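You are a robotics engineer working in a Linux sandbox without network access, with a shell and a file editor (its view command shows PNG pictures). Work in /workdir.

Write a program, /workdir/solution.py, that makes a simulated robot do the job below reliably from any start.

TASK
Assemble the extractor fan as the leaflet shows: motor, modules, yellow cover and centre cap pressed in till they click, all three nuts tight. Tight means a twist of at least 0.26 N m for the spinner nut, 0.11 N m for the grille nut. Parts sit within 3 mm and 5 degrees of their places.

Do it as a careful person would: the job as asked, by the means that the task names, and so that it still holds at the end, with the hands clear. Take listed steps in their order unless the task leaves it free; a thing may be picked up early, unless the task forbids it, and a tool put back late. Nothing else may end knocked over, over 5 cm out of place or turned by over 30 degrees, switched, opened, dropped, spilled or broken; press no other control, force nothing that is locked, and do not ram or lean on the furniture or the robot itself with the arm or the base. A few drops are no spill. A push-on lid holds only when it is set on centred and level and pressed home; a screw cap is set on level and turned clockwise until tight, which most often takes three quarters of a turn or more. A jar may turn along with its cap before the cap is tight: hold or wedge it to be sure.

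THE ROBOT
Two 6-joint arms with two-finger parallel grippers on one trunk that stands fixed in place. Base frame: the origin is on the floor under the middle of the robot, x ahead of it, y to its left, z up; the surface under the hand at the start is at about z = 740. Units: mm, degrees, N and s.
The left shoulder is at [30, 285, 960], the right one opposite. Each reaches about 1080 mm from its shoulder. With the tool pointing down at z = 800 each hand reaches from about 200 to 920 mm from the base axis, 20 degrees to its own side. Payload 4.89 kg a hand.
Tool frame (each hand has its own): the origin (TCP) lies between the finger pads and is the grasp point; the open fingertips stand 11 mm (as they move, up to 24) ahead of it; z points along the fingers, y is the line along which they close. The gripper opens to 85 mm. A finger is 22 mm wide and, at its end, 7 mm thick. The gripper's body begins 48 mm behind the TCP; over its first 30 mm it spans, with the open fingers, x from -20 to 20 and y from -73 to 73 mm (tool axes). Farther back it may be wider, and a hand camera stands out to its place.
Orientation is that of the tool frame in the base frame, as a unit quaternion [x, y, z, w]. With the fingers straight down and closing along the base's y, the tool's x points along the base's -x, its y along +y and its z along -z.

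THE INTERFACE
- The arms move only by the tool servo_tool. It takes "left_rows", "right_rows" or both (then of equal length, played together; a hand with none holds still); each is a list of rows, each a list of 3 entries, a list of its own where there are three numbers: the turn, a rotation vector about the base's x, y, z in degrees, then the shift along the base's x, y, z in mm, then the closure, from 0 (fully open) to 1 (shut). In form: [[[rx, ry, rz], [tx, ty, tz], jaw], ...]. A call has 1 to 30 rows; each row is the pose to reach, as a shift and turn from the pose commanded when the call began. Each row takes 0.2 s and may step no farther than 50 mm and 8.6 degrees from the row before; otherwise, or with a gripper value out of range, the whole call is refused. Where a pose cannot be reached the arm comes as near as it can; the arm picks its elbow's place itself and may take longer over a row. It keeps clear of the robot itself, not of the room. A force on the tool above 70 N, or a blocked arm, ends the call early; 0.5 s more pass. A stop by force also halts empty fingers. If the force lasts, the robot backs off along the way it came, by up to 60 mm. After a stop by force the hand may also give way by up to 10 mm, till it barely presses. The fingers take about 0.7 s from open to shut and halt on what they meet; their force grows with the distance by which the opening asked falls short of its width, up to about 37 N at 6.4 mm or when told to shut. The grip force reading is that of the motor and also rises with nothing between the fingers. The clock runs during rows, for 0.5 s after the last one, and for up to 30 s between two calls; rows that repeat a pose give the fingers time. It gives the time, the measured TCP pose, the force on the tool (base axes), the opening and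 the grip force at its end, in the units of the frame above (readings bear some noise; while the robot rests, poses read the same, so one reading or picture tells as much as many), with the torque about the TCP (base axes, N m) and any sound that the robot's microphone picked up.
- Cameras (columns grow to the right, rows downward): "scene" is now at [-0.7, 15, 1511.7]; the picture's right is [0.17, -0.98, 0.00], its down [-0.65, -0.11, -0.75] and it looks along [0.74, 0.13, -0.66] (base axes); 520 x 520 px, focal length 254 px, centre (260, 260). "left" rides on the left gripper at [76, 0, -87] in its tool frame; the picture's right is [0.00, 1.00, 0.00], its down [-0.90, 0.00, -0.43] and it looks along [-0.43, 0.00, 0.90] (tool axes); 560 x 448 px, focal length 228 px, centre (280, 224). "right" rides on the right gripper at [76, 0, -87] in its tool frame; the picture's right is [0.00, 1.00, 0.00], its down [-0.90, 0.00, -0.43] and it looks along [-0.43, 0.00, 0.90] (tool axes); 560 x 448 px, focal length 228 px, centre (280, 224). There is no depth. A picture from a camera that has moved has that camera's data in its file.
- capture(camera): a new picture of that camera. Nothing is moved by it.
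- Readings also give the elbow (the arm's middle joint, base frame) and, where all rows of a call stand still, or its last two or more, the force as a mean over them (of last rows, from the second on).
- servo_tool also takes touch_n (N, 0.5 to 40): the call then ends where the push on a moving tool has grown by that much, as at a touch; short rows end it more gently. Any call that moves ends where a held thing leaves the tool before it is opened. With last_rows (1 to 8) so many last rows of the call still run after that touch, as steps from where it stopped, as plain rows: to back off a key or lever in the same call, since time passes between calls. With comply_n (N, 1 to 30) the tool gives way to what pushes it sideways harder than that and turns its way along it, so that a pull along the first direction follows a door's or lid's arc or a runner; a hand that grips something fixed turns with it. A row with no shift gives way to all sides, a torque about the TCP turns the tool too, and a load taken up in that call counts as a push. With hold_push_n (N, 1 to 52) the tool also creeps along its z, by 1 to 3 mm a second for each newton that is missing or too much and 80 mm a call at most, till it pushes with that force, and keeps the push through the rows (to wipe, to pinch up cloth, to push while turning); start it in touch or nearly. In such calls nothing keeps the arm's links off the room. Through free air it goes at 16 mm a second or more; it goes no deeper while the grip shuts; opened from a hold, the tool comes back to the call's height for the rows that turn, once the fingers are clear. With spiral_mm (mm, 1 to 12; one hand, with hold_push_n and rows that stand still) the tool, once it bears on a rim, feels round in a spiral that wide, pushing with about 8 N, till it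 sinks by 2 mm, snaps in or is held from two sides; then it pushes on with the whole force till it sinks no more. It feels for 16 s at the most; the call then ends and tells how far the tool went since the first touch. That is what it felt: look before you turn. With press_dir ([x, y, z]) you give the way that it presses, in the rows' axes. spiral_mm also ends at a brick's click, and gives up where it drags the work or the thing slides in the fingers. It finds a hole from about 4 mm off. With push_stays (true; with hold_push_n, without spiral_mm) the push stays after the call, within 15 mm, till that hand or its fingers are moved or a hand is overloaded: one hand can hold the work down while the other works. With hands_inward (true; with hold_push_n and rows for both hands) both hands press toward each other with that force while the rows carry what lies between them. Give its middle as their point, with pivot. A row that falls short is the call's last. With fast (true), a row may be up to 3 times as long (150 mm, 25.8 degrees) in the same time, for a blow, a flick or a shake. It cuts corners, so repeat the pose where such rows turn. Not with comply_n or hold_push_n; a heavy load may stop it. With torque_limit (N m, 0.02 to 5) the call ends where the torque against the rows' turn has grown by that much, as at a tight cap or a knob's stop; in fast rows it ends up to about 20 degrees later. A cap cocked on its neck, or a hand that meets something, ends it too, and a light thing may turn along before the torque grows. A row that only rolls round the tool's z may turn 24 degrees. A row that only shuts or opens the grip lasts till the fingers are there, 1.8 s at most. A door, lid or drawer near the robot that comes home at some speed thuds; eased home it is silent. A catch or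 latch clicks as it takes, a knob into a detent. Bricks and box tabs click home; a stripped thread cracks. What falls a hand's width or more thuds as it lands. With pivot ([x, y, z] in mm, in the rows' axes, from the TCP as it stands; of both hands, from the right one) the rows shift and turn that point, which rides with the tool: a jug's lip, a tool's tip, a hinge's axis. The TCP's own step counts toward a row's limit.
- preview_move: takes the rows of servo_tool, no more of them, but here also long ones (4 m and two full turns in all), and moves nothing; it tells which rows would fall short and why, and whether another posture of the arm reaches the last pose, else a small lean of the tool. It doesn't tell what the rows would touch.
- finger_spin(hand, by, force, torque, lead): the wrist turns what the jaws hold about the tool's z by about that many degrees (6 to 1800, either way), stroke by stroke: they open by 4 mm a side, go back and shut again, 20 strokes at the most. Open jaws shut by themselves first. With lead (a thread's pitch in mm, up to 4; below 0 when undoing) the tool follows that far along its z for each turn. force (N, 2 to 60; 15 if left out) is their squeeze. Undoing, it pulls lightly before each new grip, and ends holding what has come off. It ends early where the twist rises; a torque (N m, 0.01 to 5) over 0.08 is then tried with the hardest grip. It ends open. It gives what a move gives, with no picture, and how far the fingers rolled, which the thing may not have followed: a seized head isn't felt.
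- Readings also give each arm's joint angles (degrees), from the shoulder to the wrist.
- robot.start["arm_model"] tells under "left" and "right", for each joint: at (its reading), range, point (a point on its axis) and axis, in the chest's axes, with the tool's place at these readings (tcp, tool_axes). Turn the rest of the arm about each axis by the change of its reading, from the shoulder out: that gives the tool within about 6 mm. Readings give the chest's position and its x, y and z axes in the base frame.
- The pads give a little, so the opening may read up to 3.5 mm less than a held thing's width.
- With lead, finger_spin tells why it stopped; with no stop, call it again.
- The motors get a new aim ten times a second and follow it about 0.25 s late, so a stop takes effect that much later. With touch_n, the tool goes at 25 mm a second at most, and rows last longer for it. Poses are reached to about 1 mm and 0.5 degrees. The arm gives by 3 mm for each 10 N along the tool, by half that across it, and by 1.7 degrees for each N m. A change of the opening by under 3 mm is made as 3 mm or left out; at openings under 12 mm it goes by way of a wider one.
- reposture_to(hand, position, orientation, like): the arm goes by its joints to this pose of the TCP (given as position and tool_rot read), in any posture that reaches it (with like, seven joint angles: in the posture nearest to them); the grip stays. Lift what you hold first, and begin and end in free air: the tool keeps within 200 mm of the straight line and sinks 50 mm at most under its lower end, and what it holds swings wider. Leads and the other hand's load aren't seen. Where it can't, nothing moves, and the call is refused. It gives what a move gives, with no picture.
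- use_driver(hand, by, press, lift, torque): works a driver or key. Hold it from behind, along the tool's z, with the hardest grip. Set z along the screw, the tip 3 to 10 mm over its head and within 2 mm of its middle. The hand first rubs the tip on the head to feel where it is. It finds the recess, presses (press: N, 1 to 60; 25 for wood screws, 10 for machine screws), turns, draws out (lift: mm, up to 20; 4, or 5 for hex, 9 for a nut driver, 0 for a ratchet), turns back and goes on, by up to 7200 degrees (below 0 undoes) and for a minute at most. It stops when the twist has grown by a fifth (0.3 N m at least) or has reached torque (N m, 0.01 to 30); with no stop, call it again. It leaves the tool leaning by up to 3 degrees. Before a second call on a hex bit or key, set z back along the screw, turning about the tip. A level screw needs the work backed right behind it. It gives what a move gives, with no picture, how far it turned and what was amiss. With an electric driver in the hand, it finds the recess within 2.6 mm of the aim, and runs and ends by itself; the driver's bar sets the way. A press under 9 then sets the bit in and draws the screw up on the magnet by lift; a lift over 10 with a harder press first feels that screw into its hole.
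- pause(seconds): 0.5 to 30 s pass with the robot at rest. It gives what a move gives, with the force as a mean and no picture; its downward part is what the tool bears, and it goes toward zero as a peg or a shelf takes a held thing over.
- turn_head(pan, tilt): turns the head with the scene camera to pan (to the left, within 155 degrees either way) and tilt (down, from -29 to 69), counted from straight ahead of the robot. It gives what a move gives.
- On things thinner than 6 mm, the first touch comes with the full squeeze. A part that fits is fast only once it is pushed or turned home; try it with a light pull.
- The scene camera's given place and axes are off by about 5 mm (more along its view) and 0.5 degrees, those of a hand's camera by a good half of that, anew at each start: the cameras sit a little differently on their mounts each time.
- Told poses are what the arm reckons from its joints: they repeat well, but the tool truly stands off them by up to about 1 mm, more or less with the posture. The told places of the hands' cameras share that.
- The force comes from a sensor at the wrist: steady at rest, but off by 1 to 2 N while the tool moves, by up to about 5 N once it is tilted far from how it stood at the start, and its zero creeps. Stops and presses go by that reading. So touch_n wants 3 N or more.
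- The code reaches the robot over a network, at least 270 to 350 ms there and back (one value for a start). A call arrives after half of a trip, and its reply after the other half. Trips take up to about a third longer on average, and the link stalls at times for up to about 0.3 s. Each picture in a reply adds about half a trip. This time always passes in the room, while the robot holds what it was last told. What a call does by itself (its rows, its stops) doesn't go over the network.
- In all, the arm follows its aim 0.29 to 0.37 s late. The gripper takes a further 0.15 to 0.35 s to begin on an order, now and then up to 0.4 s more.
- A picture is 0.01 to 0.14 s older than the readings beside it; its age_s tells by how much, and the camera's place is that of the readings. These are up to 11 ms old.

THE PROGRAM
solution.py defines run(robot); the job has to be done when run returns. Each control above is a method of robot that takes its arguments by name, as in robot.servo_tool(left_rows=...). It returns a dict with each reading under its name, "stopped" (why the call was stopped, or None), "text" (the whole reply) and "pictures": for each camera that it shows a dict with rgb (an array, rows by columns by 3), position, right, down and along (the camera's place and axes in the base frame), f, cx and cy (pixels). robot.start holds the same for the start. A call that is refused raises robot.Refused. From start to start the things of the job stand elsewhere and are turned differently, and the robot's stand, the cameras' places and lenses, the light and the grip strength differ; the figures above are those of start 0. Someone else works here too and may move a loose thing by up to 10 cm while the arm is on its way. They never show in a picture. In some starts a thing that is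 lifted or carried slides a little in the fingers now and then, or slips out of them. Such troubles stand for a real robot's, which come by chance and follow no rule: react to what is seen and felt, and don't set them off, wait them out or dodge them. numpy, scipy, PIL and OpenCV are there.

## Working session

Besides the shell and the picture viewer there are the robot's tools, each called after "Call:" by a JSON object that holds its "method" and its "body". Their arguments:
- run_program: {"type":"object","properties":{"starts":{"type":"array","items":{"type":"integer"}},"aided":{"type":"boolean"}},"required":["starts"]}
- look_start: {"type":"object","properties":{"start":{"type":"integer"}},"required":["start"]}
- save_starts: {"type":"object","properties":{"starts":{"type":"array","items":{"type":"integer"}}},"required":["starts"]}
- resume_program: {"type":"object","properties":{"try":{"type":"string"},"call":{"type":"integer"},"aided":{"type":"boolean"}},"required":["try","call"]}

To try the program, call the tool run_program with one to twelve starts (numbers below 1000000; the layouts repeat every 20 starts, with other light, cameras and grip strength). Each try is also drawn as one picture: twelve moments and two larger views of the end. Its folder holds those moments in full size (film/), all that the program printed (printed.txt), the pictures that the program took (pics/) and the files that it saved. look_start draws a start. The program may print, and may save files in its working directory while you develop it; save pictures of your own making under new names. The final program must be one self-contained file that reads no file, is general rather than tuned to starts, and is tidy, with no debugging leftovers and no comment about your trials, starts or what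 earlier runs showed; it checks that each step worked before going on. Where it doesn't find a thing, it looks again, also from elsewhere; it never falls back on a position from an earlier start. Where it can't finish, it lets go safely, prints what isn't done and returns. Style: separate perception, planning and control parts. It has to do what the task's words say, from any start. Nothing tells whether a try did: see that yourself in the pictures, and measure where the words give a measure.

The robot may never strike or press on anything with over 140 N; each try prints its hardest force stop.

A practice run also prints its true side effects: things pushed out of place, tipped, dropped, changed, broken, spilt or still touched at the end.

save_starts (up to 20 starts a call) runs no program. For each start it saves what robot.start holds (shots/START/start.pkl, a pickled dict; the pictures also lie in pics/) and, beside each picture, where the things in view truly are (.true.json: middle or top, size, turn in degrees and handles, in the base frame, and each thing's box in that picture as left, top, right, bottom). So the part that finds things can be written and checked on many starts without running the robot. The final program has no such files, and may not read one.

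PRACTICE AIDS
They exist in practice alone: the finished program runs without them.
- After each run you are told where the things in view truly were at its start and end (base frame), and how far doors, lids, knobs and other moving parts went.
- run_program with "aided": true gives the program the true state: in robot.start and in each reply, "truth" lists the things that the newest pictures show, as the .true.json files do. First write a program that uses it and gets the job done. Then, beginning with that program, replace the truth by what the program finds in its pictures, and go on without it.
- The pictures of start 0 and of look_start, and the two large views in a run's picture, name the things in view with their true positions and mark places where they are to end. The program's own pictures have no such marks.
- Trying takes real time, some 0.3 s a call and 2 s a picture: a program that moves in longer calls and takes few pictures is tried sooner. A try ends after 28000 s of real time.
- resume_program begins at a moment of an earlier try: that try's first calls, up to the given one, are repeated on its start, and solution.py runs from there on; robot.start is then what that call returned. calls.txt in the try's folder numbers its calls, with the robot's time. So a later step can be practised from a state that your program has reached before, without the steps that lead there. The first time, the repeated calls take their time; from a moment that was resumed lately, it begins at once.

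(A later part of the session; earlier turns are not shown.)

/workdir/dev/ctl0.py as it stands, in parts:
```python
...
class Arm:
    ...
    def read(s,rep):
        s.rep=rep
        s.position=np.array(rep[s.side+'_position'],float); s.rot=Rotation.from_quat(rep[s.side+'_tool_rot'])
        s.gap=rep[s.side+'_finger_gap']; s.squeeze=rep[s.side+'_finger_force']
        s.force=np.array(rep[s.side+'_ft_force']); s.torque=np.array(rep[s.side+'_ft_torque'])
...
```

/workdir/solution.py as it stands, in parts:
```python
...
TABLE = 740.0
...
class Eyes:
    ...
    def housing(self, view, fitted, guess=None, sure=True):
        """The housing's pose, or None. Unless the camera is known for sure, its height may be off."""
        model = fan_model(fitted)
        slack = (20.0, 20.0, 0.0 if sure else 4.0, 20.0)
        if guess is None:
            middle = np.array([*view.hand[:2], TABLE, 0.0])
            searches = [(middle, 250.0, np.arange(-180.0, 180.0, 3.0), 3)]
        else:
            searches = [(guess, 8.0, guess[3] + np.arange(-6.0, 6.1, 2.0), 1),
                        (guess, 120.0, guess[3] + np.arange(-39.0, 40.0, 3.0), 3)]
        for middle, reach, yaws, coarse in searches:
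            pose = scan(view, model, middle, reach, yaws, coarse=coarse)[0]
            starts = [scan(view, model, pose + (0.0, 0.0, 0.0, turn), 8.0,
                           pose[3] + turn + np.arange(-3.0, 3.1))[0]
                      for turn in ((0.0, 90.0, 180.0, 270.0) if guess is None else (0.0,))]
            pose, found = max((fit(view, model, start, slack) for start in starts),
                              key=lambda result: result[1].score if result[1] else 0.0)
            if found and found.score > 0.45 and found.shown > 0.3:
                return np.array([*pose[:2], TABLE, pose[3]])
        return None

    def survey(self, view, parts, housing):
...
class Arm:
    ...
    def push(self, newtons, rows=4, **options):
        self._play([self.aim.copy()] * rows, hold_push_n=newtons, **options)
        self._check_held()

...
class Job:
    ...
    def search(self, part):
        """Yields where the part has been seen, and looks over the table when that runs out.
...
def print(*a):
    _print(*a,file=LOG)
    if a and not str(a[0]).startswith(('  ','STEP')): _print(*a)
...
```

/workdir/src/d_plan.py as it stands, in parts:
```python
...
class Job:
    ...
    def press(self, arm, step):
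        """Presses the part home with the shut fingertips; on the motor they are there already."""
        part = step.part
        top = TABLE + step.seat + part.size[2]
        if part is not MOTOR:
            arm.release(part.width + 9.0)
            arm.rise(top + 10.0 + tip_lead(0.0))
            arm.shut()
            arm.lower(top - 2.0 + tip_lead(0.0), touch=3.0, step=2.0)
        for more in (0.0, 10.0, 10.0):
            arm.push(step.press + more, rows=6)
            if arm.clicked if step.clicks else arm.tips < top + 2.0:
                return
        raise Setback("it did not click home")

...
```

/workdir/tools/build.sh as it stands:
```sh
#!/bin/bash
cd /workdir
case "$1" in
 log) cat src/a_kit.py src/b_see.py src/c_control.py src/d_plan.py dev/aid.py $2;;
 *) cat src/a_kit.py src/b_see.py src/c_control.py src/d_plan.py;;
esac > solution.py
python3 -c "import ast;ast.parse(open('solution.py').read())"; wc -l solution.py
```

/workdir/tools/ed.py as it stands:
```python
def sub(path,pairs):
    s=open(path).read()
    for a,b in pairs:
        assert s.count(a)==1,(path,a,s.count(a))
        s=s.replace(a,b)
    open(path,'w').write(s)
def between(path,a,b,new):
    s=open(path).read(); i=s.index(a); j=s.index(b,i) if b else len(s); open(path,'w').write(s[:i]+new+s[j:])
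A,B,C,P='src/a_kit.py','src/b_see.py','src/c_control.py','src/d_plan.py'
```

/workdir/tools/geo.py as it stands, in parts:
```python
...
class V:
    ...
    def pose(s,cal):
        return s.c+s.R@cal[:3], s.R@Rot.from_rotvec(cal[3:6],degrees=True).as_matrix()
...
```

```bash
cd /workdir && cat > tmp/e.py <<'EOF'
exec(open('tools/ed.py').read())
sub(B,[('''        for middle, reach, yaws, coarse in searches:
''','''        best, least = None, 0.45 if guess is None else 0.38
        for middle, reach, yaws, coarse in searches:
'''),
('''            if found and found.score > 0.45 and found.shown > 0.3:
                return np.array([*pose[:2], TABLE, pose[3]])
        return None
''','''            if found and found.score > least and found.shown > 0.3:
                best, least = np.array([*pose[:2], TABLE, pose[3]]), found.score
            if least > 0.52:
                break
        return best
''')])
sub(P,[('''        for more in (0.0, 10.0, 10.0):
''','''        arm.push(step.press / 2, rows=3)
        for more in (0.0, 10.0, 10.0):
''')])
EOF
./py tmp/e.py; tools/build.sh; awk 'length>104 {print FILENAME":"FNR": "length}' src/*.py; python3 -m pyflakes solution.py 2>&1 | head; sed -n '/^class Job/,$p' src/d_plan.py | sed -n '130,300p'
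```

```text
1512 solution.py
src/b_see.py:184: 107
src/b_see.py:214: 106
src/b_see.py:542: 107
src/b_see.py:552: 110
src/c_control.py:80: 107
src/c_control.py:118: 109
src/c_control.py:201: 110
src/d_plan.py:84: 110
src/d_plan.py:228: 110
src/d_plan.py:257: 107
src/d_plan.py:266: 105
src/d_plan.py:272: 107
src/d_plan.py:299: 110
src/d_plan.py:309: 107
src/d_plan.py:332: 110
src/d_plan.py:364: 109
src/d_plan.py:478: 105
python3.13: No module named pyflakes
        self.sightings.sort(key=lambda other: -other.score)

    def forget(self, spot, part=None):
        """Drops the sightings at the spot: those of one part, or all."""
        self.sightings = [other for other in self.sightings if part not in (None, other.part.upright)
                          or apart(other.pose, spot) > 15.0]

    def search(self, part):
        """Yields where the part has been seen, and looks over the table when that runs out.

        A weak sighting has to wait till the first few looks have brought nothing better.
        """
        arms = (self.left, self.right) if part in (SCREEN, GRILLE) else (self.right, self.left)
        tour, looks = [(arm, viewpoint) for arm in arms for viewpoint in VIEWPOINTS], 0
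        for _ in range(60):
            sighting = next((one for one in self.sightings if one.part.upright is part), None)
            if sighting is not None and (sighting.score > 0.58 or looks >= 3):
                yield sighting
            elif looks < len(tour):
                arm, (ahead, aside, yaw) = tour[looks]
                looks += 1
                self.engage(arm)
                view = self.look_from(arm, self.housing[:2] + (ahead, aside * arm.sign), yaw=yaw)
                for sighting in self.eyes.survey(view, self.wanted().union(self.lies(part)), self.housing):
                    if self.likely(sighting):
                        self.note(sighting)

    # ---- taking and putting down

    def fetch(self, step):
        """Takes the part upright in a hand that reaches its place.

        A part that has fallen over, is hemmed in or has to change hands is first brought to a free spot.
        """
        for sighting in self.search(step.part):
            place, upright = place_of(step, self.housing), sighting.part is step.part
            if self.hand_for(place) is None:
                raise GiveUp(f"the place of the {step.part.name} is out of reach")
            direct = upright and len(self.blocked_at(sighting)) < 2 and self.hand_for(sighting.pose, place)
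            arm = direct or self.hand_for(sighting.pose)
            if arm is None:
                self.forget(sighting.pose)
            elif direct:
                self.engage(arm)
                if step.part is GRILLE:
                    self.see_housing(self.look_from(arm, self.housing, CLEAR + 20.0))
                hold = self.take(arm, sighting, step)
                if hold is not None:
                    return arm, hold
            elif not upright and self.ready_for_tipping(sighting):
                self.set_up(self.engage(self.right), sighting)
            else:
                self.bring_to_spot(self.engage(arm), sighting)
        raise (GiveUp if step.part in self.doubted else Setback)(f"the {step.part.name} was not found")

    def blocked_at(self, sighting):
        return [pose for pose in self.blocked if apart(pose, sighting.pose) < 20.0]

    def bring_to_spot(self, arm, sighting):
        """Puts the part on a bare spot of the table in front of the housing that both hands reach."""
        if self.spot is None:
            spots = [np.array([self.housing[0] - back, y]) for back in (250, 300)
                     for y in (0, -60, 60, -120, 120)]
            view = self.look_from(arm, (self.housing[0] - 230, 0.0))
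            self.spot = next((spot for spot in spots if self.eyes.bare(view, spot, 50.0)
                              and self.left.reaches(spot, SURVEY) and self.right.reaches(spot, SURVEY)), None)
        if self.spot is None:
            raise GiveUp("there is no room to put a part down")
        hold = self.take(arm, sighting)
        if hold is not None:
            yaw = TIPPING_YAW if isinstance(arm.held, Fallen) else arm.aim[3] + hold[3]
            self.put_down(arm, hold, np.array([*self.spot, TABLE, yaw]))
            self.tips = 0

    def hover(self, arm, pose, opening, over_tray):
        """Comes down to the pose, and tells whether it got there. Away from the trays it feels its way."""
        if apart(arm.aim, pose) < 20.0:
            arm.go(pose, pose[2], opening)
        elif over_tray:
            arm.go(pose, CLEAR, opening)
        else:
            arm.go((*pose[:2], CLEAR, pose[3]), CLEAR, opening)
            return not arm.lower(pose[2], touch=6.0, step=5.0)
        return True

    def approach(self, arm, sighting, step=None):
        """Hovers over the part till a look shows it right below, lying as it was thought to.

        Returns its pose and that of the hand for taking it, or None.
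        """
        part, upright = sighting.part, sighting.part.upright
        for _ in range(4):
            others = [other for other in self.sightings if apart(other.pose, sighting.pose) > 15.0]
            blocked = self.blocked_at(sighting)
            yaw, off = best_grasp(arm, sighting, others, self.housing, blocked, step)
            opening = part.span(sighting.pose[3] - yaw) + (7.0 if blocked else 16.0)
            z = sighting.pose[2] + part.size[2] + 24.0 + tip_lead(opening)
            self.forget(sighting.pose, upright)
            if not self.hover(arm, np.array([*sighting.pose[:2], z, yaw]), opening, sighting.pose[2] == TRAY):
                return None
            seen = self.eyes.part(self.look(arm), self.lies(upright), sighting.pose,
                                  self.wanted() - {upright}, self.housing)
            if seen is None:
                return None
            self.note(seen)
            if seen.part is not part or not arm.reaches(seen.pose, CLEAR - 30.0):
                return None
            turn = part.turn_between(sighting.pose[3], seen.pose[3])
            seen.pose[3] = sighting.pose[3] + turn
            if apart(seen.pose, sighting.pose) < 7.0 and abs(turn) < 10.0:
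                return seen.pose, np.array([*(seen.pose[:2] + turned((off, 0.0), yaw)), z, yaw + turn])
            sighting = seen
        return None

    def take(self, arm, sighting, step=None):
        """Takes the part. Returns the hold, which is its pose in the hand, or None if it is gone."""
        part, found = sighting.part, self.approach(arm, sighting, step)
        if found is None:
            return None
        pose, over = found
        width = part.span(pose[3] - over[3])
        grip_z = pose[2] + part.grip + tip_lead(width)
        arm.lower(grip_z, over=over, touch=5.0, step=5.0)
        if arm.pose[2] > grip_z + 2.5:
            if step or arm.tips > pose[2] + part.size[2] - 4.0:
                self.blocked.append(over)
                raise Setback("the fingers came down on something")
            arm.rise(arm.pose[2] + 1.0)
        arm.shut()
        along, turn = turned(pose - arm.pose, -arm.pose[3])[0], wrap(pose[3] - arm.pose[3])
        hold = np.array([along, 0.0, pose[2] - arm.pose[2], 90.0 * round(turn / 90) if part.flats else turn])
        alone = arm.grips(width) and abs(arm.twist) < 0.15
        if not alone or (step and not self.held_as(arm, part, hold)):
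            self.blocked.append(over)
            arm.release(width + 16.0)
            raise Setback("the fingers did not close on its middle")
        arm.held = part
        self.forget(pose)
        self.taken_from = hold, pose
        return hold

    def held_as(self, arm, part, hold):
        seen = self.eyes.hold(self.look(arm), part, hold, axis=0)
        return seen is not None and abs(seen[0] - hold[0]) < 1.8 and abs(seen[3] - hold[3]) < 2.5

    def put_down(self, arm, hold, pose):
        part = arm.held
        yaw = arm.wrist_yaw(pose, pose[3] - hold[3]) or 0.0
        above = tool_pose(hold, pose[:2], pose[2] + 35.0, yaw)
        arm.go(above, CARRY - hold[2])
        arm.lower(above[2] - 38.0)
        arm.release(arm.gap + 14.0)
        arm.rise(CLEAR)
        self.note(Sighting(part, np.array([*pose[:3], yaw + hold[3]]), 1.0))

    # ---- setting up what has fallen over

    def ready_for_tipping(self, sighting):
        return (self.spot is not None and apart(sighting.pose, self.spot) < 40.0
                and abs(sighting.part.turn_between(TIPPING_YAW, sighting.pose[3])) < 30.0)

    def set_up(self, arm, sighting):
        """Tips a fallen part forward. As that is always the same way, it comes upright in the end.

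        A cube may have its top at either flank, so it is now and then tipped sideways.
        """
        lie, found = sighting.part, self.approach(arm, sighting)
        if found is None:
            return
        self.tips += 1
        sideways = 90.0 if lie.ways == 4 and self.tips % 4 == 0 else 0.0
```

```bash
cd /workdir && cat > tmp/unused.py <<'EOF'
import ast,collections,re
src=open('solution.py').read(); T=ast.parse(src)
defs=set()
for n in ast.walk(T):
    if isinstance(n,(ast.FunctionDef,ast.ClassDef)): defs.add(n.name)
    if isinstance(n,ast.Name) and isinstance(n.ctx,ast.Store): defs.add(n.id)
    if isinstance(n,ast.Attribute) and isinstance(n.ctx,ast.Store): defs.add(n.attr)
    if isinstance(n,ast.alias): defs.add((n.asname or n.name).split('.')[0])
    if isinstance(n,ast.arg): defs.add(n.arg)
used={n.id for n in ast.walk(T) if isinstance(n,ast.Name) and isinstance(n.ctx,ast.Load)}|{n.attr for n in ast.walk(T) if isinstance(n,ast.Attribute) and isinstance(n.ctx,ast.Load)}
print(sorted(defs-used))
for f in ast.walk(T):
    if isinstance(f,ast.FunctionDef):
        st={n.id for n in ast.walk(f) if isinstance(n,ast.Name) and isinstance(n.ctx,ast.Store)}|{a.arg for a in f.args.args}
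        ld={n.id for n in ast.walk(f) if isinstance(n,ast.Name) and isinstance(n.ctx,ast.Load)}
        if st-ld-{'_','self'}: print(f.name,st-ld-{'_','self'})
print([l for l in src.split('\n') if re.search(r'print\(|open\(|truth|pickle|start \d|trial|debug',l)])
EOF
./py tmp/unused.py; cp solution.py tmp/solution_v2.py; rm -rf tmp/src_v2; cp -r src tmp/src_v2
```

```text
['_', '__init__', 'vote']
scan {'vote'}
['            print("The fan is assembled.")', '            print(f"Stopped: {reason}. Not done: {names}.")', '                print(f"Trying the {step.part.name} again: {reason}.")']
```

Call:
{"method": "run_program", "body": {"starts": [80,81,82,83,84,85,86,87,88,89,90,91]}}

```text
start 80: the program ran to its end; ended at 727 s after 261 calls; force stops 0; side effects: none; picture: runs/033_start80/film.png
truly, at the start (base frame, mm): fan housing middle [581.0, 124.0, 802.0], turned -38.0 degrees; fan impeller middle [727.0, -120.0, 760.0], turned -87.0 degrees; motor capacitor middle [611.0, -257.0, 760.0], turned -87.0 degrees; insect screen middle [555.0, 453.0, 753.0], turned -88.0 degrees; front grille middle [720.0, 458.0, 778.0], turned -88.0 degrees; fan motor middle [747.0, -276.0, 782.0], turned -87.0 degrees; spinner nut middle [672.0, -289.0, 750.0], turned -87.0 degrees; timer module middle [614.0, -107.0, 756.0], turned -87.0 degrees; humidity sensor middle [601.0, -215.0, 756.0], turned 77.0 degrees; terminal cover middle [540.0, -125.0, 752.0], turned -87.0 degrees; grille nut middle [544.0, -215.0, 750.0], turned -87.0 degrees; grille nut middle [547.0, -290.0, 750.0], turned -87.0 degrees; centre cap middle [669.0, -214.0, 750.0], turned -87.0 degrees; module tray middle [648.0, -195.0, 745.0], turned -87.0 degrees; green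 parts tray middle [660.0, 456.0, 745.0], turned -88.0 degrees; yellow t-shirt middle [933.0, -305.0, 776.0], its own corners (two of the hem, then the upper outer ends) [[854.0, -310.0, 745.0], [926.0, -302.0, 745.0], [983.0, -404.0, 745.0], [878.0, -229.0, 745.0]], the middle of its top edge [1017.0, -328.0, 749.0], 21% lying open
truly, at the end (base frame, mm): fan housing middle [582.0, 125.0, 802.0], turned -38.0 degrees; fan impeller middle [583.0, 126.0, 816.0], turned -124.0 degrees; motor capacitor middle [670.0, 138.0, 822.0], turned -80.0 degrees; insect screen middle [582.0, 125.0, 835.0], turned -109.0 degrees; front grille middle [582.0, 125.0, 836.0], turned -38.0 degrees; spinner nut middle [582.0, 125.0, 839.0], turned -80.0 degrees; terminal cover middle [589.0, 208.0, 815.0], turned -38.0 degrees; grille nut middle [639.0, 80.0, 857.0], turned -153.0 degrees; grille nut middle [524.0, 170.0, 857.0], turned 30.0 degrees; centre cap middle [582.0, 125.0, 870.0], turned -50.0 degrees; green parts tray middle [660.0, 456.0, 745.0], turned -88.0 degrees; module tray middle [648.0, -195.0, 745.0], turned -87.0 degrees
The fan is assembled.

start 81: the program ran to its end; ended at 691 s after 252 calls; force stops 0; side effects: none; picture: runs/033_start81/film.png
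truly, at the start (base frame, mm): fan housing middle [669.0, 61.0, 802.0], turned 9.0 degrees; fan impeller middle [827.0, -161.0, 760.0], turned -88.0 degrees; motor capacitor middle [711.0, -297.0, 760.0], turned -88.0 degrees; insect screen middle [686.0, 429.0, 753.0], turned -100.0 degrees; front grille middle [848.0, 401.0, 778.0], turned -100.0 degrees; fan motor middle [847.0, -317.0, 782.0], turned -88.0 degrees; spinner nut middle [772.0, -330.0, 750.0], turned -88.0 degrees; timer module middle [715.0, -147.0, 756.0], turned -88.0 degrees; humidity sensor middle [705.0, -212.0, 756.0], turned -88.0 degrees; terminal cover middle [640.0, -165.0, 752.0], turned -88.0 degrees; grille nut middle [644.0, -255.0, 750.0], turned -88.0 degrees; grille nut middle [647.0, -330.0, 750.0], turned -88.0 degrees; centre cap middle [769.0, -255.0, 750.0], turned -88.0 degrees; module tray middle [748.0, -236.0, 745.0], turned -88.0 degrees
truly, at the end (base frame, mm): fan housing middle [669.0, 61.0, 802.0], turned 9.0 degrees; fan impeller middle [669.0, 63.0, 816.0], turned -78.0 degrees; motor capacitor middle [721.0, 134.0, 822.0], turned -34.0 degrees; insect screen middle [670.0, 61.0, 835.0], turned -122.0 degrees; front grille middle [669.0, 62.0, 836.0], turned 9.0 degrees; fan motor middle [669.0, 61.0, 804.0], turned -77.0 degrees; spinner nut middle [669.0, 61.0, 839.0], turned -93.0 degrees; terminal cover middle [614.0, 124.0, 815.0], turned 9.0 degrees; centre cap middle [669.0, 62.0, 870.0], turned -64.0 degrees; green parts tray middle [789.0, 411.0, 745.0], turned -100.0 degrees; module tray middle [748.0, -236.0, 745.0], turned -88.0 degrees
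The fan is assembled.

start 82: the program ran to its end; ended at 719 s after 256 calls; force stops 0; side effects: none; picture: runs/033_start82/film.png
truly, at the start (base frame, mm): fan housing middle [650.0, 85.0, 802.0], turned 65.0 degrees; fan impeller middle [776.0, -196.0, 760.0], turned -93.0 degrees; motor capacitor middle [647.0, -320.0, 760.0], turned -93.0 degrees; insect screen middle [610.0, 370.0, 753.0], turned -90.0 degrees; front grille middle [775.0, 370.0, 778.0], turned -90.0 degrees; fan motor middle [781.0, -353.0, 782.0], turned -93.0 degrees; spinner nut middle [705.0, -359.0, 750.0], turned -93.0 degrees; timer module middle [666.0, -171.0, 756.0], turned -93.0 degrees; humidity sensor middle [650.0, -235.0, 756.0], turned -93.0 degrees; terminal cover middle [590.0, -182.0, 752.0], turned -93.0 degrees; grille nut middle [585.0, -272.0, 750.0], turned -93.0 degrees; grille nut middle [581.0, -347.0, 750.0], turned -93.0 degrees; centre cap middle [709.0, -284.0, 750.0], turned -93.0 degrees; module tray middle [690.0, -263.0, 745.0], turned -93.0 degrees
truly, at the end (base frame, mm): fan housing middle [650.0, 85.0, 802.0], turned 60.0 degrees; fan impeller middle [649.0, 86.0, 816.0], turned -77.0 degrees; motor capacitor middle [625.0, 170.0, 822.0], turned 12.0 degrees; insect screen middle [650.0, 84.0, 835.0], turned -112.0 degrees; front grille middle [650.0, 85.0, 836.0], turned 60.0 degrees; fan motor middle [650.0, 85.0, 804.0], turned -78.0 degrees; spinner nut middle [650.0, 85.0, 839.0], turned -98.0 degrees; humidity sensor middle [736.0, 107.0, 818.0], turned 150.0 degrees; grille nut middle [686.0, 148.0, 857.0], turned -60.0 degrees; grille nut middle [613.0, 21.0, 857.0], turned 122.0 degrees; centre cap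 middle [650.0, 85.0, 870.0], turned -63.0 degrees; green parts tray middle [715.0, 370.0, 745.0], turned -90.0 degrees; module tray middle [690.0, -263.0, 745.0], turned -93.0 degrees
The fan is assembled.

start 83: the program ran to its end; ended at 278 s after 84 calls; force stops 0; side effects: none; picture: runs/033_start83/film.png
truly, at the start (base frame, mm): fan housing middle [580.0, 49.0, 802.0], turned -24.0 degrees; fan impeller middle [713.0, -233.0, 760.0], turned -92.0 degrees; motor capacitor middle [586.0, -360.0, 760.0], turned -92.0 degrees; insect screen middle [560.0, 320.0, 753.0], turned -90.0 degrees; front grille middle [725.0, 320.0, 778.0], turned -90.0 degrees; fan motor middle [720.0, -390.0, 782.0], turned -92.0 degrees; spinner nut middle [645.0, -397.0, 750.0], turned -92.0 degrees; timer module middle [601.0, -211.0, 756.0], turned -92.0 degrees; humidity sensor middle [606.0, -269.0, 756.0], turned -79.0 degrees; terminal cover middle [526.0, -223.0, 752.0], turned -92.0 degrees; grille nut middle [523.0, -313.0, 750.0], turned -92.0 degrees; grille nut middle [520.0, -388.0, 750.0], turned -92.0 degrees; centre cap middle [647.0, -322.0, 750.0], turned -92.0 degrees; module tray middle [628.0, -302.0, 745.0], turned -92.0 degrees; green parts tray middle [665.0, 320.0, 745.0], turned -90.0 degrees; yellow t-shirt middle [933.0, -406.0, 776.0], its own corners (two of the hem, then the upper outer ends) [[854.0, -410.0, 745.0], [926.0, -402.0, 745.0], [982.0, -504.0, 745.0], [878.0, -329.0, 745.0]], the middle of its top edge [1017.0, -429.0, 749.0], 21% lying open
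truly, at the end (base frame, mm): fan housing middle [580.0, 49.0, 802.0], turned -24.0 degrees; fan impeller middle [713.0, -233.0, 760.0], turned -92.0 degrees; motor capacitor middle [586.0, -360.0, 760.0], turned -92.0 degrees; insect screen middle [560.0, 320.0, 753.0], turned -90.0 degrees; front grille middle [725.0, 320.0, 778.0], turned -90.0 degrees; fan motor middle [720.0, -390.0, 782.0], turned -92.0 degrees; spinner nut middle [645.0, -397.0, 750.0], turned -92.0 degrees; timer module middle [601.0, -211.0, 756.0], turned -92.0 degrees; humidity sensor middle [606.0, -269.0, 756.0], turned -79.0 degrees; terminal cover middle [526.0, -223.0, 752.0], turned -92.0 degrees; grille nut middle [523.0, -313.0, 750.0], turned -92.0 degrees; grille nut middle [520.0, -388.0, 750.0], turned -92.0 degrees; centre cap middle [647.0, -322.0, 750.0], turned -92.0 degrees; module tray middle [628.0, -302.0, 745.0], turned -92.0 degrees; green parts tray middle [665.0, 320.0, 745.0], turned -90.0 degrees
Trying the motor again: the housing was not where it had been seen.
Trying the motor again: the housing was not where it had been seen.
Trying the motor again: the housing was not where it had been seen.
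Trying the motor again: the housing was not where it had been seen.
Trying the motor again: the housing was not where it had been seen.
Trying the motor again: the housing was not where it had been seen.
Trying the motor again: the housing was not where it had been seen.
Trying the motor again: the housing was not where it had been seen.
Stopped: the motor could not be fitted. Not done: motor, impeller, spinner nut, humidity sensor, timer, capacitor, terminal cover, insect screen, grille, grille nut, grille nut, centre cap.

start 84: the program ran to its end; ended at 724 s after 257 calls; force stops 0; side effects: none; picture: runs/033_start84/film.png
truly, at the start (base frame, mm): fan housing middle [622.0, 154.0, 802.0], turned 168.0 degrees; fan impeller middle [775.0, -119.0, 760.0], turned -96.0 degrees; motor capacitor middle [640.0, -236.0, 760.0], turned -96.0 degrees; insect screen middle [607.0, 429.0, 753.0], turned -90.0 degrees; front grille middle [772.0, 428.0, 778.0], turned -90.0 degrees; fan motor middle [772.0, -276.0, 782.0], turned -96.0 degrees; spinner nut middle [696.0, -278.0, 750.0], turned -96.0 degrees; timer module middle [666.0, -88.0, 756.0], turned -96.0 degrees; humidity sensor middle [650.0, -181.0, 756.0], turned -140.0 degrees; terminal cover middle [590.0, -95.0, 752.0], turned -96.0 degrees; grille nut middle [580.0, -185.0, 750.0], turned -96.0 degrees; grille nut middle [572.0, -259.0, 750.0], turned -96.0 degrees; centre cap middle [704.0, -203.0, 750.0], turned -96.0 degrees; module tray middle [686.0, -181.0, 745.0], turned -96.0 degrees
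truly, at the end (base frame, mm): fan housing middle [623.0, 154.0, 802.0], turned 167.0 degrees; fan impeller middle [624.0, 155.0, 816.0], turned -121.0 degrees; motor capacitor middle [548.0, 105.0, 822.0], turned 101.0 degrees; insect screen middle [623.0, 153.0, 835.0], turned -101.0 degrees; front grille middle [623.0, 154.0, 836.0], turned 167.0 degrees; spinner nut middle [623.0, 154.0, 839.0], turned -93.0 degrees; terminal cover middle [651.0, 76.0, 815.0], turned 167.0 degrees; grille nut middle [551.0, 170.0, 857.0], turned 41.0 degrees; grille nut middle [694.0, 138.0, 857.0], turned -130.0 degrees; centre cap middle [623.0, 154.0, 870.0], turned -63.0 degrees; green parts tray middle [712.0, 429.0, 745.0], turned -90.0 degrees; module tray middle [686.0, -181.0, 745.0], turned -96.0 degrees
The fan is assembled.

start 85: the program ran to its end; ended at 728 s after 262 calls; force stops 0; side effects: none; picture: runs/033_start85/film.png
truly, at the start (base frame, mm): fan housing middle [711.0, 104.0, 802.0], turned -90.0 degrees; fan impeller middle [835.0, -189.0, 760.0], turned -90.0 degrees; motor capacitor middle [713.0, -321.0, 760.0], turned -90.0 degrees; insect screen middle [660.0, 370.0, 753.0], turned -90.0 degrees; front grille middle [825.0, 370.0, 778.0], turned -90.0 degrees; fan motor middle [848.0, -346.0, 782.0], turned -90.0 degrees; spinner nut middle [773.0, -356.0, 750.0], turned -90.0 degrees; timer module middle [723.0, -171.0, 756.0], turned -90.0 degrees; humidity sensor middle [705.0, -227.0, 756.0], turned -72.0 degrees; terminal cover middle [648.0, -186.0, 752.0], turned -90.0 degrees; grille nut middle [648.0, -276.0, 750.0], turned -90.0 degrees; grille nut middle [648.0, -351.0, 750.0], turned -90.0 degrees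; centre cap middle [773.0, -281.0, 750.0], turned -90.0 degrees; module tray middle [753.0, -261.0, 745.0], turned -90.0 degrees; green parts tray middle [765.0, 370.0, 745.0], turned -90.0 degrees; yellow t-shirt middle [1033.0, -356.0, 776.0], its own corners (two of the hem, then the upper outer ends) [[954.0, -360.0, 745.0], [1026.0, -352.0, 745.0], [1082.0, -454.0, 745.0], [978.0, -279.0, 745.0]], the middle of its top edge [1117.0, -379.0, 749.0], 21% lying open
truly, at the end (base frame, mm): fan housing middle [711.0, 103.0, 802.0], turned -95.0 degrees; fan impeller middle [711.0, 104.0, 816.0], turned -79.0 degrees; motor capacitor middle [769.0, 35.0, 822.0], turned -141.0 degrees; insect screen middle [712.0, 102.0, 835.0], turned -104.0 degrees; front grille middle [711.0, 102.0, 836.0], turned -96.0 degrees; spinner nut middle [711.0, 103.0, 839.0], turned -101.0 degrees; terminal cover middle [785.0, 141.0, 815.0], turned -95.0 degrees; centre cap middle [711.0, 102.0, 870.0], turned -65.0 degrees; green parts tray middle [765.0, 370.0, 745.0], turned -90.0 degrees; module tray middle [753.0, -261.0, 745.0], turned -90.0 degrees
The fan is assembled.

start 86: the program ran to its end; ended at 743 s after 260 calls; force stops 0; side effects: none; picture: runs/033_start86/film.png
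truly, at the start (base frame, mm): fan housing middle [647.0, 76.0, 802.0], turned 146.0 degrees; fan impeller middle [779.0, -182.0, 760.0], turned -93.0 degrees; motor capacitor middle [650.0, -306.0, 760.0], turned -93.0 degrees; insect screen middle [615.0, 428.0, 753.0], turned -100.0 degrees; front grille middle [777.0, 399.0, 778.0], turned -100.0 degrees; fan motor middle [783.0, -339.0, 782.0], turned -93.0 degrees; spinner nut middle [707.0, -344.0, 750.0], turned -93.0 degrees; timer module middle [668.0, -157.0, 756.0], turned -93.0 degrees; humidity sensor middle [653.0, -221.0, 756.0], turned -93.0 degrees; terminal cover middle [593.0, -167.0, 752.0], turned -93.0 degrees; grille nut middle [587.0, -257.0, 750.0], turned -93.0 degrees; grille nut middle [583.0, -332.0, 750.0], turned -93.0 degrees; centre cap middle [712.0, -269.0, 750.0], turned -93.0 degrees; module tray middle [693.0, -248.0, 745.0], turned -93.0 degrees; green parts tray middle [718.0, 410.0, 745.0], turned -100.0 degrees; fan leaflet middle [988.0, 38.0, 873.0], turned -89.0 degrees
truly, at the end (base frame, mm): fan housing middle [648.0, 76.0, 802.0], turned 142.0 degrees; fan impeller middle [648.0, 78.0, 816.0], turned -83.0 degrees; motor capacitor middle [560.0, 63.0, 822.0], turned 94.0 degrees; insect screen middle [648.0, 76.0, 835.0], turned -123.0 degrees; front grille middle [648.0, 76.0, 836.0], turned 142.0 degrees; spinner nut middle [648.0, 76.0, 839.0], turned -105.0 degrees; terminal cover middle [641.0, -7.0, 815.0], turned 142.0 degrees; grille nut middle [590.0, 121.0, 857.0], turned 25.0 degrees; centre cap middle [648.0, 76.0, 870.0], turned -71.0 degrees; green parts tray middle [718.0, 410.0, 745.0], turned -100.0 degrees; module tray middle [693.0, -248.0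, 745.0], turned -93.0 degrees
The fan is assembled.

start 87: the program ran to its end; ended at 721 s after 251 calls; force stops 0; side effects: none; picture: runs/033_start87/film.png
truly, at the start (base frame, mm): fan housing middle [643.0, -47.0, 802.0], turned 14.0 degrees; fan impeller middle [729.0, -290.0, 760.0], turned -92.0 degrees; motor capacitor middle [602.0, -417.0, 760.0], turned -92.0 degrees; insect screen middle [560.0, 270.0, 753.0], turned -90.0 degrees; front grille middle [725.0, 270.0, 778.0], turned -90.0 degrees; fan motor middle [736.0, -447.0, 782.0], turned -92.0 degrees; spinner nut middle [661.0, -454.0, 750.0], turned -92.0 degrees; timer module middle [618.0, -268.0, 756.0], turned -92.0 degrees; humidity sensor middle [598.0, -316.0, 756.0], turned 36.0 degrees; terminal cover middle [542.0, -280.0, 752.0], turned -92.0 degrees; grille nut middle [539.0, -370.0, 750.0], turned -92.0 degrees; grille nut middle [536.0, -445.0, 750.0], turned -92.0 degrees; centre cap middle [664.0, -379.0, 750.0], turned -92.0 degrees; green parts tray middle [665.0, 270.0, 745.0], turned -90.0 degrees; module tray middle [645.0, -359.0, 745.0], turned -92.0 degrees
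truly, at the end (base frame, mm): fan housing middle [644.0, -47.0, 802.0], turned 14.0 degrees; fan impeller middle [644.0, -45.0, 816.0], turned -97.0 degrees; motor capacitor middle [689.0, 30.0, 822.0], turned -34.0 degrees; insect screen middle [644.0, -47.0, 835.0], turned -119.0 degrees; front grille middle [644.0, -47.0, 836.0], turned 14.0 degrees; spinner nut middle [644.0, -47.0, 839.0], turned -111.0 degrees; terminal cover middle [583.0, 10.0, 815.0], turned 14.0 degrees; grille nut middle [573.0, -64.0, 857.0], turned 67.0 degrees; centre cap middle [644.0, -47.0, 870.0], turned -79.0 degrees; module tray middle [645.0, -359.0, 745.0], turned -92.0 degrees; green parts tray middle [665.0, 270.0, 745.0], turned -90.0 degrees
The fan is assembled.

start 88: the program ran to its end; ended at 733 s after 266 calls; force stops 0; side effects: none; picture: runs/033_start88/film.png
truly, at the start (base frame, mm): fan housing middle [518.0, 44.0, 802.0], turned -154.0 degrees; fan impeller middle [677.0, -218.0, 760.0], turned -90.0 degrees; motor capacitor middle [555.0, -350.0, 760.0], turned -90.0 degrees; insect screen middle [510.0, 320.0, 753.0], turned -90.0 degrees; front grille middle [675.0, 320.0, 778.0], turned -90.0 degrees; fan motor middle [690.0, -375.0, 782.0], turned -90.0 degrees; spinner nut middle [615.0, -385.0, 750.0], turned -90.0 degrees; timer module middle [565.0, -200.0, 756.0], turned -90.0 degrees; humidity sensor middle [553.0, -265.0, 756.0], turned -90.0 degrees; terminal cover middle [490.0, -215.0, 752.0], turned -90.0 degrees; grille nut middle [490.0, -305.0, 750.0], turned -90.0 degrees; grille nut middle [490.0, -380.0, 750.0], turned -90.0 degrees; centre cap middle [641.0, -311.0, 750.0], turned 46.0 degrees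; module tray middle [595.0, -290.0, 745.0], turned -90.0 degrees; yellow t-shirt middle [883.0, -405.0, 776.0], its own corners (two of the hem, then the upper outer ends) [[804.0, -410.0, 745.0], [876.0, -402.0, 745.0], [933.0, -504.0, 745.0], [828.0, -329.0, 745.0]], the middle of its top edge [967.0, -428.0, 749.0], 21% lying open; small washing tub middle [880.0, -415.0, 785.0], turned -90.0 degrees
truly, at the end (base frame, mm): fan housing middle [516.0, 42.0, 802.0], turned -158.0 degrees; fan impeller middle [516.0, 44.0, 816.0], turned -78.0 degrees; motor capacitor middle [484.0, -41.0, 822.0], turned 157.0 degrees; insect screen middle [517.0, 42.0, 835.0], turned -120.0 degrees; front grille middle [516.0, 42.0, 836.0], turned -157.0 degrees; spinner nut middle [516.0, 42.0, 839.0], turned -99.0 degrees; terminal cover middle [585.0, -5.0, 815.0], turned -157.0 degrees; grille nut middle [449.0, 15.0, 857.0], turned 73.0 degrees; grille nut middle [584.0, 70.0, 857.0], turned -92.0 degrees; centre cap middle [516.0, 42.0, 870.0], turned 84.0 degrees; green parts tray middle [615.0, 320.0, 745.0], turned -90.0 degrees; module tray middle [595.0, -290.0, 745.0], turned -90.0 degrees
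The fan is assembled.

start 89: the program ran to its end; ended at 727 s after 261 calls; force stops 0; side effects: none; picture: runs/033_start89/film.png
truly, at the start (base frame, mm): fan housing middle [562.0, 131.0, 802.0], turned -120.0 degrees; fan impeller middle [664.0, -142.0, 760.0], turned -84.0 degrees; motor capacitor middle [556.0, -286.0, 760.0], turned -84.0 degrees; insect screen middle [510.0, 420.0, 753.0], turned -90.0 degrees; front grille middle [675.0, 420.0, 778.0], turned -90.0 degrees; fan motor middle [693.0, -296.0, 782.0], turned -84.0 degrees; spinner nut middle [619.0, -314.0, 750.0], turned -84.0 degrees; timer module middle [550.0, -135.0, 756.0], turned -84.0 degrees; humidity sensor middle [545.0, -201.0, 756.0], turned -84.0 degrees; terminal cover middle [477.0, -158.0, 752.0], turned -84.0 degrees; grille nut middle [487.0, -248.0, 750.0], turned -84.0 degrees; grille nut middle [494.0, -322.0, 750.0], turned -84.0 degrees; centre cap middle [611.0, -240.0, 750.0], turned -84.0 degrees; module tray middle [589.0, -222.0, 745.0], turned -84.0 degrees; green parts tray middle [615.0, 420.0, 745.0], turned -90.0 degrees; yellow t-shirt middle [883.0, -306.0, 776.0], its own corners (two of the hem, then the upper outer ends) [[804.0, -310.0, 745.0], [876.0, -302.0, 745.0], [932.0, -404.0, 745.0], [828.0, -229.0, 745.0]], the middle of its top edge [967.0, -329.0, 749.0], 21% lying open
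truly, at the end (base frame, mm): fan housing middle [564.0, 131.0, 802.0], turned -121.0 degrees; fan impeller middle [564.0, 132.0, 816.0], turned -113.0 degrees; motor capacitor middle [588.0, 45.0, 822.0], turned -159.0 degrees; insect screen middle [564.0, 131.0, 835.0], turned -101.0 degrees; front grille middle [564.0, 130.0, 836.0], turned -121.0 degrees; fan motor middle [564.0, 131.0, 804.0], turned -68.0 degrees; spinner nut middle [564.0, 131.0, 839.0], turned -70.0 degrees; terminal cover middle [647.0, 134.0, 815.0], turned -120.0 degrees; grille nut middle [601.0, 193.0, 857.0], turned -49.0 degrees; grille nut middle [527.0, 68.0, 857.0], turned 129.0 degrees; centre cap middle [564.0, 130.0, 870.0], turned -54.0 degrees; green parts tray middle [615.0, 420.0, 745.0], turned -90.0 degrees; module tray middle [589.0, -222.0, 745.0], turned -84.0 degrees
The fan is assembled.

start 90: the program ran to its end; ended at 705 s after 259 calls; force stops 0; side effects: none; picture: runs/033_start90/film.png
truly, at the start (base frame, mm): fan housing middle [619.0, -7.0, 802.0], turned -74.0 degrees; fan impeller middle [720.0, -252.0, 760.0], turned -87.0 degrees; motor capacitor middle [606.0, -391.0, 760.0], turned -87.0 degrees; insect screen middle [555.0, 291.0, 753.0], turned -94.0 degrees; front grille middle [720.0, 280.0, 778.0], turned -94.0 degrees; fan motor middle [743.0, -408.0, 782.0], turned -87.0 degrees; spinner nut middle [668.0, -422.0, 750.0], turned -87.0 degrees; timer module middle [607.0, -240.0, 756.0], turned -87.0 degrees; humidity sensor middle [599.0, -306.0, 756.0], turned -87.0 degrees; terminal cover middle [533.0, -260.0, 752.0], turned -87.0 degrees; grille nut middle [539.0, -350.0, 750.0], turned -87.0 degrees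; grille nut middle [543.0, -425.0, 750.0], turned -87.0 degrees; centre cap middle [664.0, -347.0, 750.0], turned -87.0 degrees; module tray middle [643.0, -328.0, 745.0], turned -87.0 degrees; green parts tray middle [660.0, 284.0, 745.0], turned -94.0 degrees
truly, at the end (base frame, mm): fan housing middle [620.0, -6.0, 802.0], turned -74.0 degrees; fan impeller middle [619.0, -5.0, 816.0], turned -69.0 degrees; motor capacitor middle [698.0, -48.0, 822.0], turned -116.0 degrees; insect screen middle [620.0, -7.0, 835.0], turned -113.0 degrees; front grille middle [619.0, -6.0, 836.0], turned -74.0 degrees; fan motor middle [620.0, -6.0, 804.0], turned -68.0 degrees; spinner nut middle [620.0, -6.0, 839.0], turned -114.0 degrees; terminal cover middle [675.0, 56.0, 815.0], turned -74.0 degrees; grille nut middle [640.0, -77.0, 857.0], turned 174.0 degrees; centre cap middle [619.0, -6.0, 870.0], turned -40.0 degrees; module tray middle [643.0, -328.0, 745.0], turned -87.0 degrees; green parts tray middle [660.0, 284.0, 745.0], turned -94.0 degrees
The fan is assembled.

start 91: the program ran to its end; ended at 908 s after 317 calls; force stops 0; side effects: none; picture: runs/033_start91/film.png
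truly, at the start (base frame, mm): fan housing middle [774.0, 136.0, 802.0], turned 94.0 degrees; fan impeller middle [872.0, -146.0, 760.0], turned -89.0 degrees; motor capacitor middle [753.0, -280.0, 760.0], turned -89.0 degrees; insect screen middle [710.0, 439.0, 753.0], turned -90.0 degrees; front grille middle [875.0, 440.0, 778.0], turned -90.0 degrees; fan motor middle [889.0, -302.0, 782.0], turned -89.0 degrees; spinner nut middle [814.0, -313.0, 750.0], turned -89.0 degrees; timer module middle [760.0, -130.0, 756.0], turned -89.0 degrees; humidity sensor middle [749.0, -195.0, 756.0], turned -89.0 degrees; terminal cover middle [685.0, -146.0, 752.0], turned -89.0 degrees; grille nut middle [687.0, -236.0, 750.0], turned -89.0 degrees; grille nut middle [689.0, -311.0, 750.0], turned -89.0 degrees; centre cap middle [812.0, -238.0, 750.0], turned -89.0 degrees; module tray middle [792.0, -219.0, 745.0], turned -89.0 degrees
truly, at the end (base frame, mm): fan housing middle [775.0, 136.0, 802.0], turned 94.0 degrees; fan impeller middle [776.0, 137.0, 816.0], turned -114.0 degrees; insect screen middle [774.0, 136.0, 835.0], turned -106.0 degrees; front grille middle [775.0, 136.0, 836.0], turned 94.0 degrees; grille nut middle [770.0, 209.0, 857.0], turned -21.0 degrees; grille nut middle [780.0, 63.0, 857.0], turned 159.0 degrees; centre cap middle [775.0, 136.0, 870.0], turned -99.0 degrees
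The fan is assembled.
```

```bash
cd /workdir; ls runs/033_start83/pics | head -20; cat runs/033_start83/pics/$(ls runs/033_start83/pics | grep json | sed -n 4p) | head -c 900; cat tools/data.py; ./py - <<'EOF'
import glob
from PIL import Image
import numpy as np
fs=sorted(glob.glob('/workdir/runs/033_start83/pics/*right*.png'))[1:7]
ims=[np.array(Image.open(f).convert('RGB')) for f in fs]
Image.fromarray(np.vstack([np.hstack(ims[:3]),np.hstack(ims[3:6])])).save('/workdir/tmp/a.png'); print(fs)
EOF
```

```text
000_left.json
000_left.png
000_right.json
000_right.png
000_scene.json
000_scene.png
004_right.json
004_right.png
007_right.json
007_right.png
010_right.json
010_right.png
012_right.json
012_right.png
015_right.json
015_right.png
018_right.json
018_right.png
021_right.json
021_right.png
{"position": [594.0, 31.6, 1076.5], "right": [0.001, 1.0, -0.0004], "down": [0.9038, -0.0008, 0.428], "along": [0.428, -0.0008, -0.9038], "f": 227.7, "cx": 280.0, "cy": 224.0, "age_s": 0.027}import pickle,glob,numpy as np
def load(f): d=pickle.load(open(f,'rb')); d['f']=f; return d
def index(pat='runs/02[01]_*/v*.pkl'):
    out=[]
    for f in sorted(glob.glob('/workdir/'+pat)):
        d=load(f); out.append({k:d.get(k) for k in('f','side','pose','gap','fitted','held','mount')})
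    return out
['/workdir/runs/033_start83/pics/004_right.png', '/workdir/runs/033_start83/pics/007_right.png', '/workdir/runs/033_start83/pics/010_right.png', '/workdir/runs/033_start83/pics/012_right.png', '/workdir/runs/033_start83/pics/015_right.png', '/workdir/runs/033_start83/pics/018_right.png']
```

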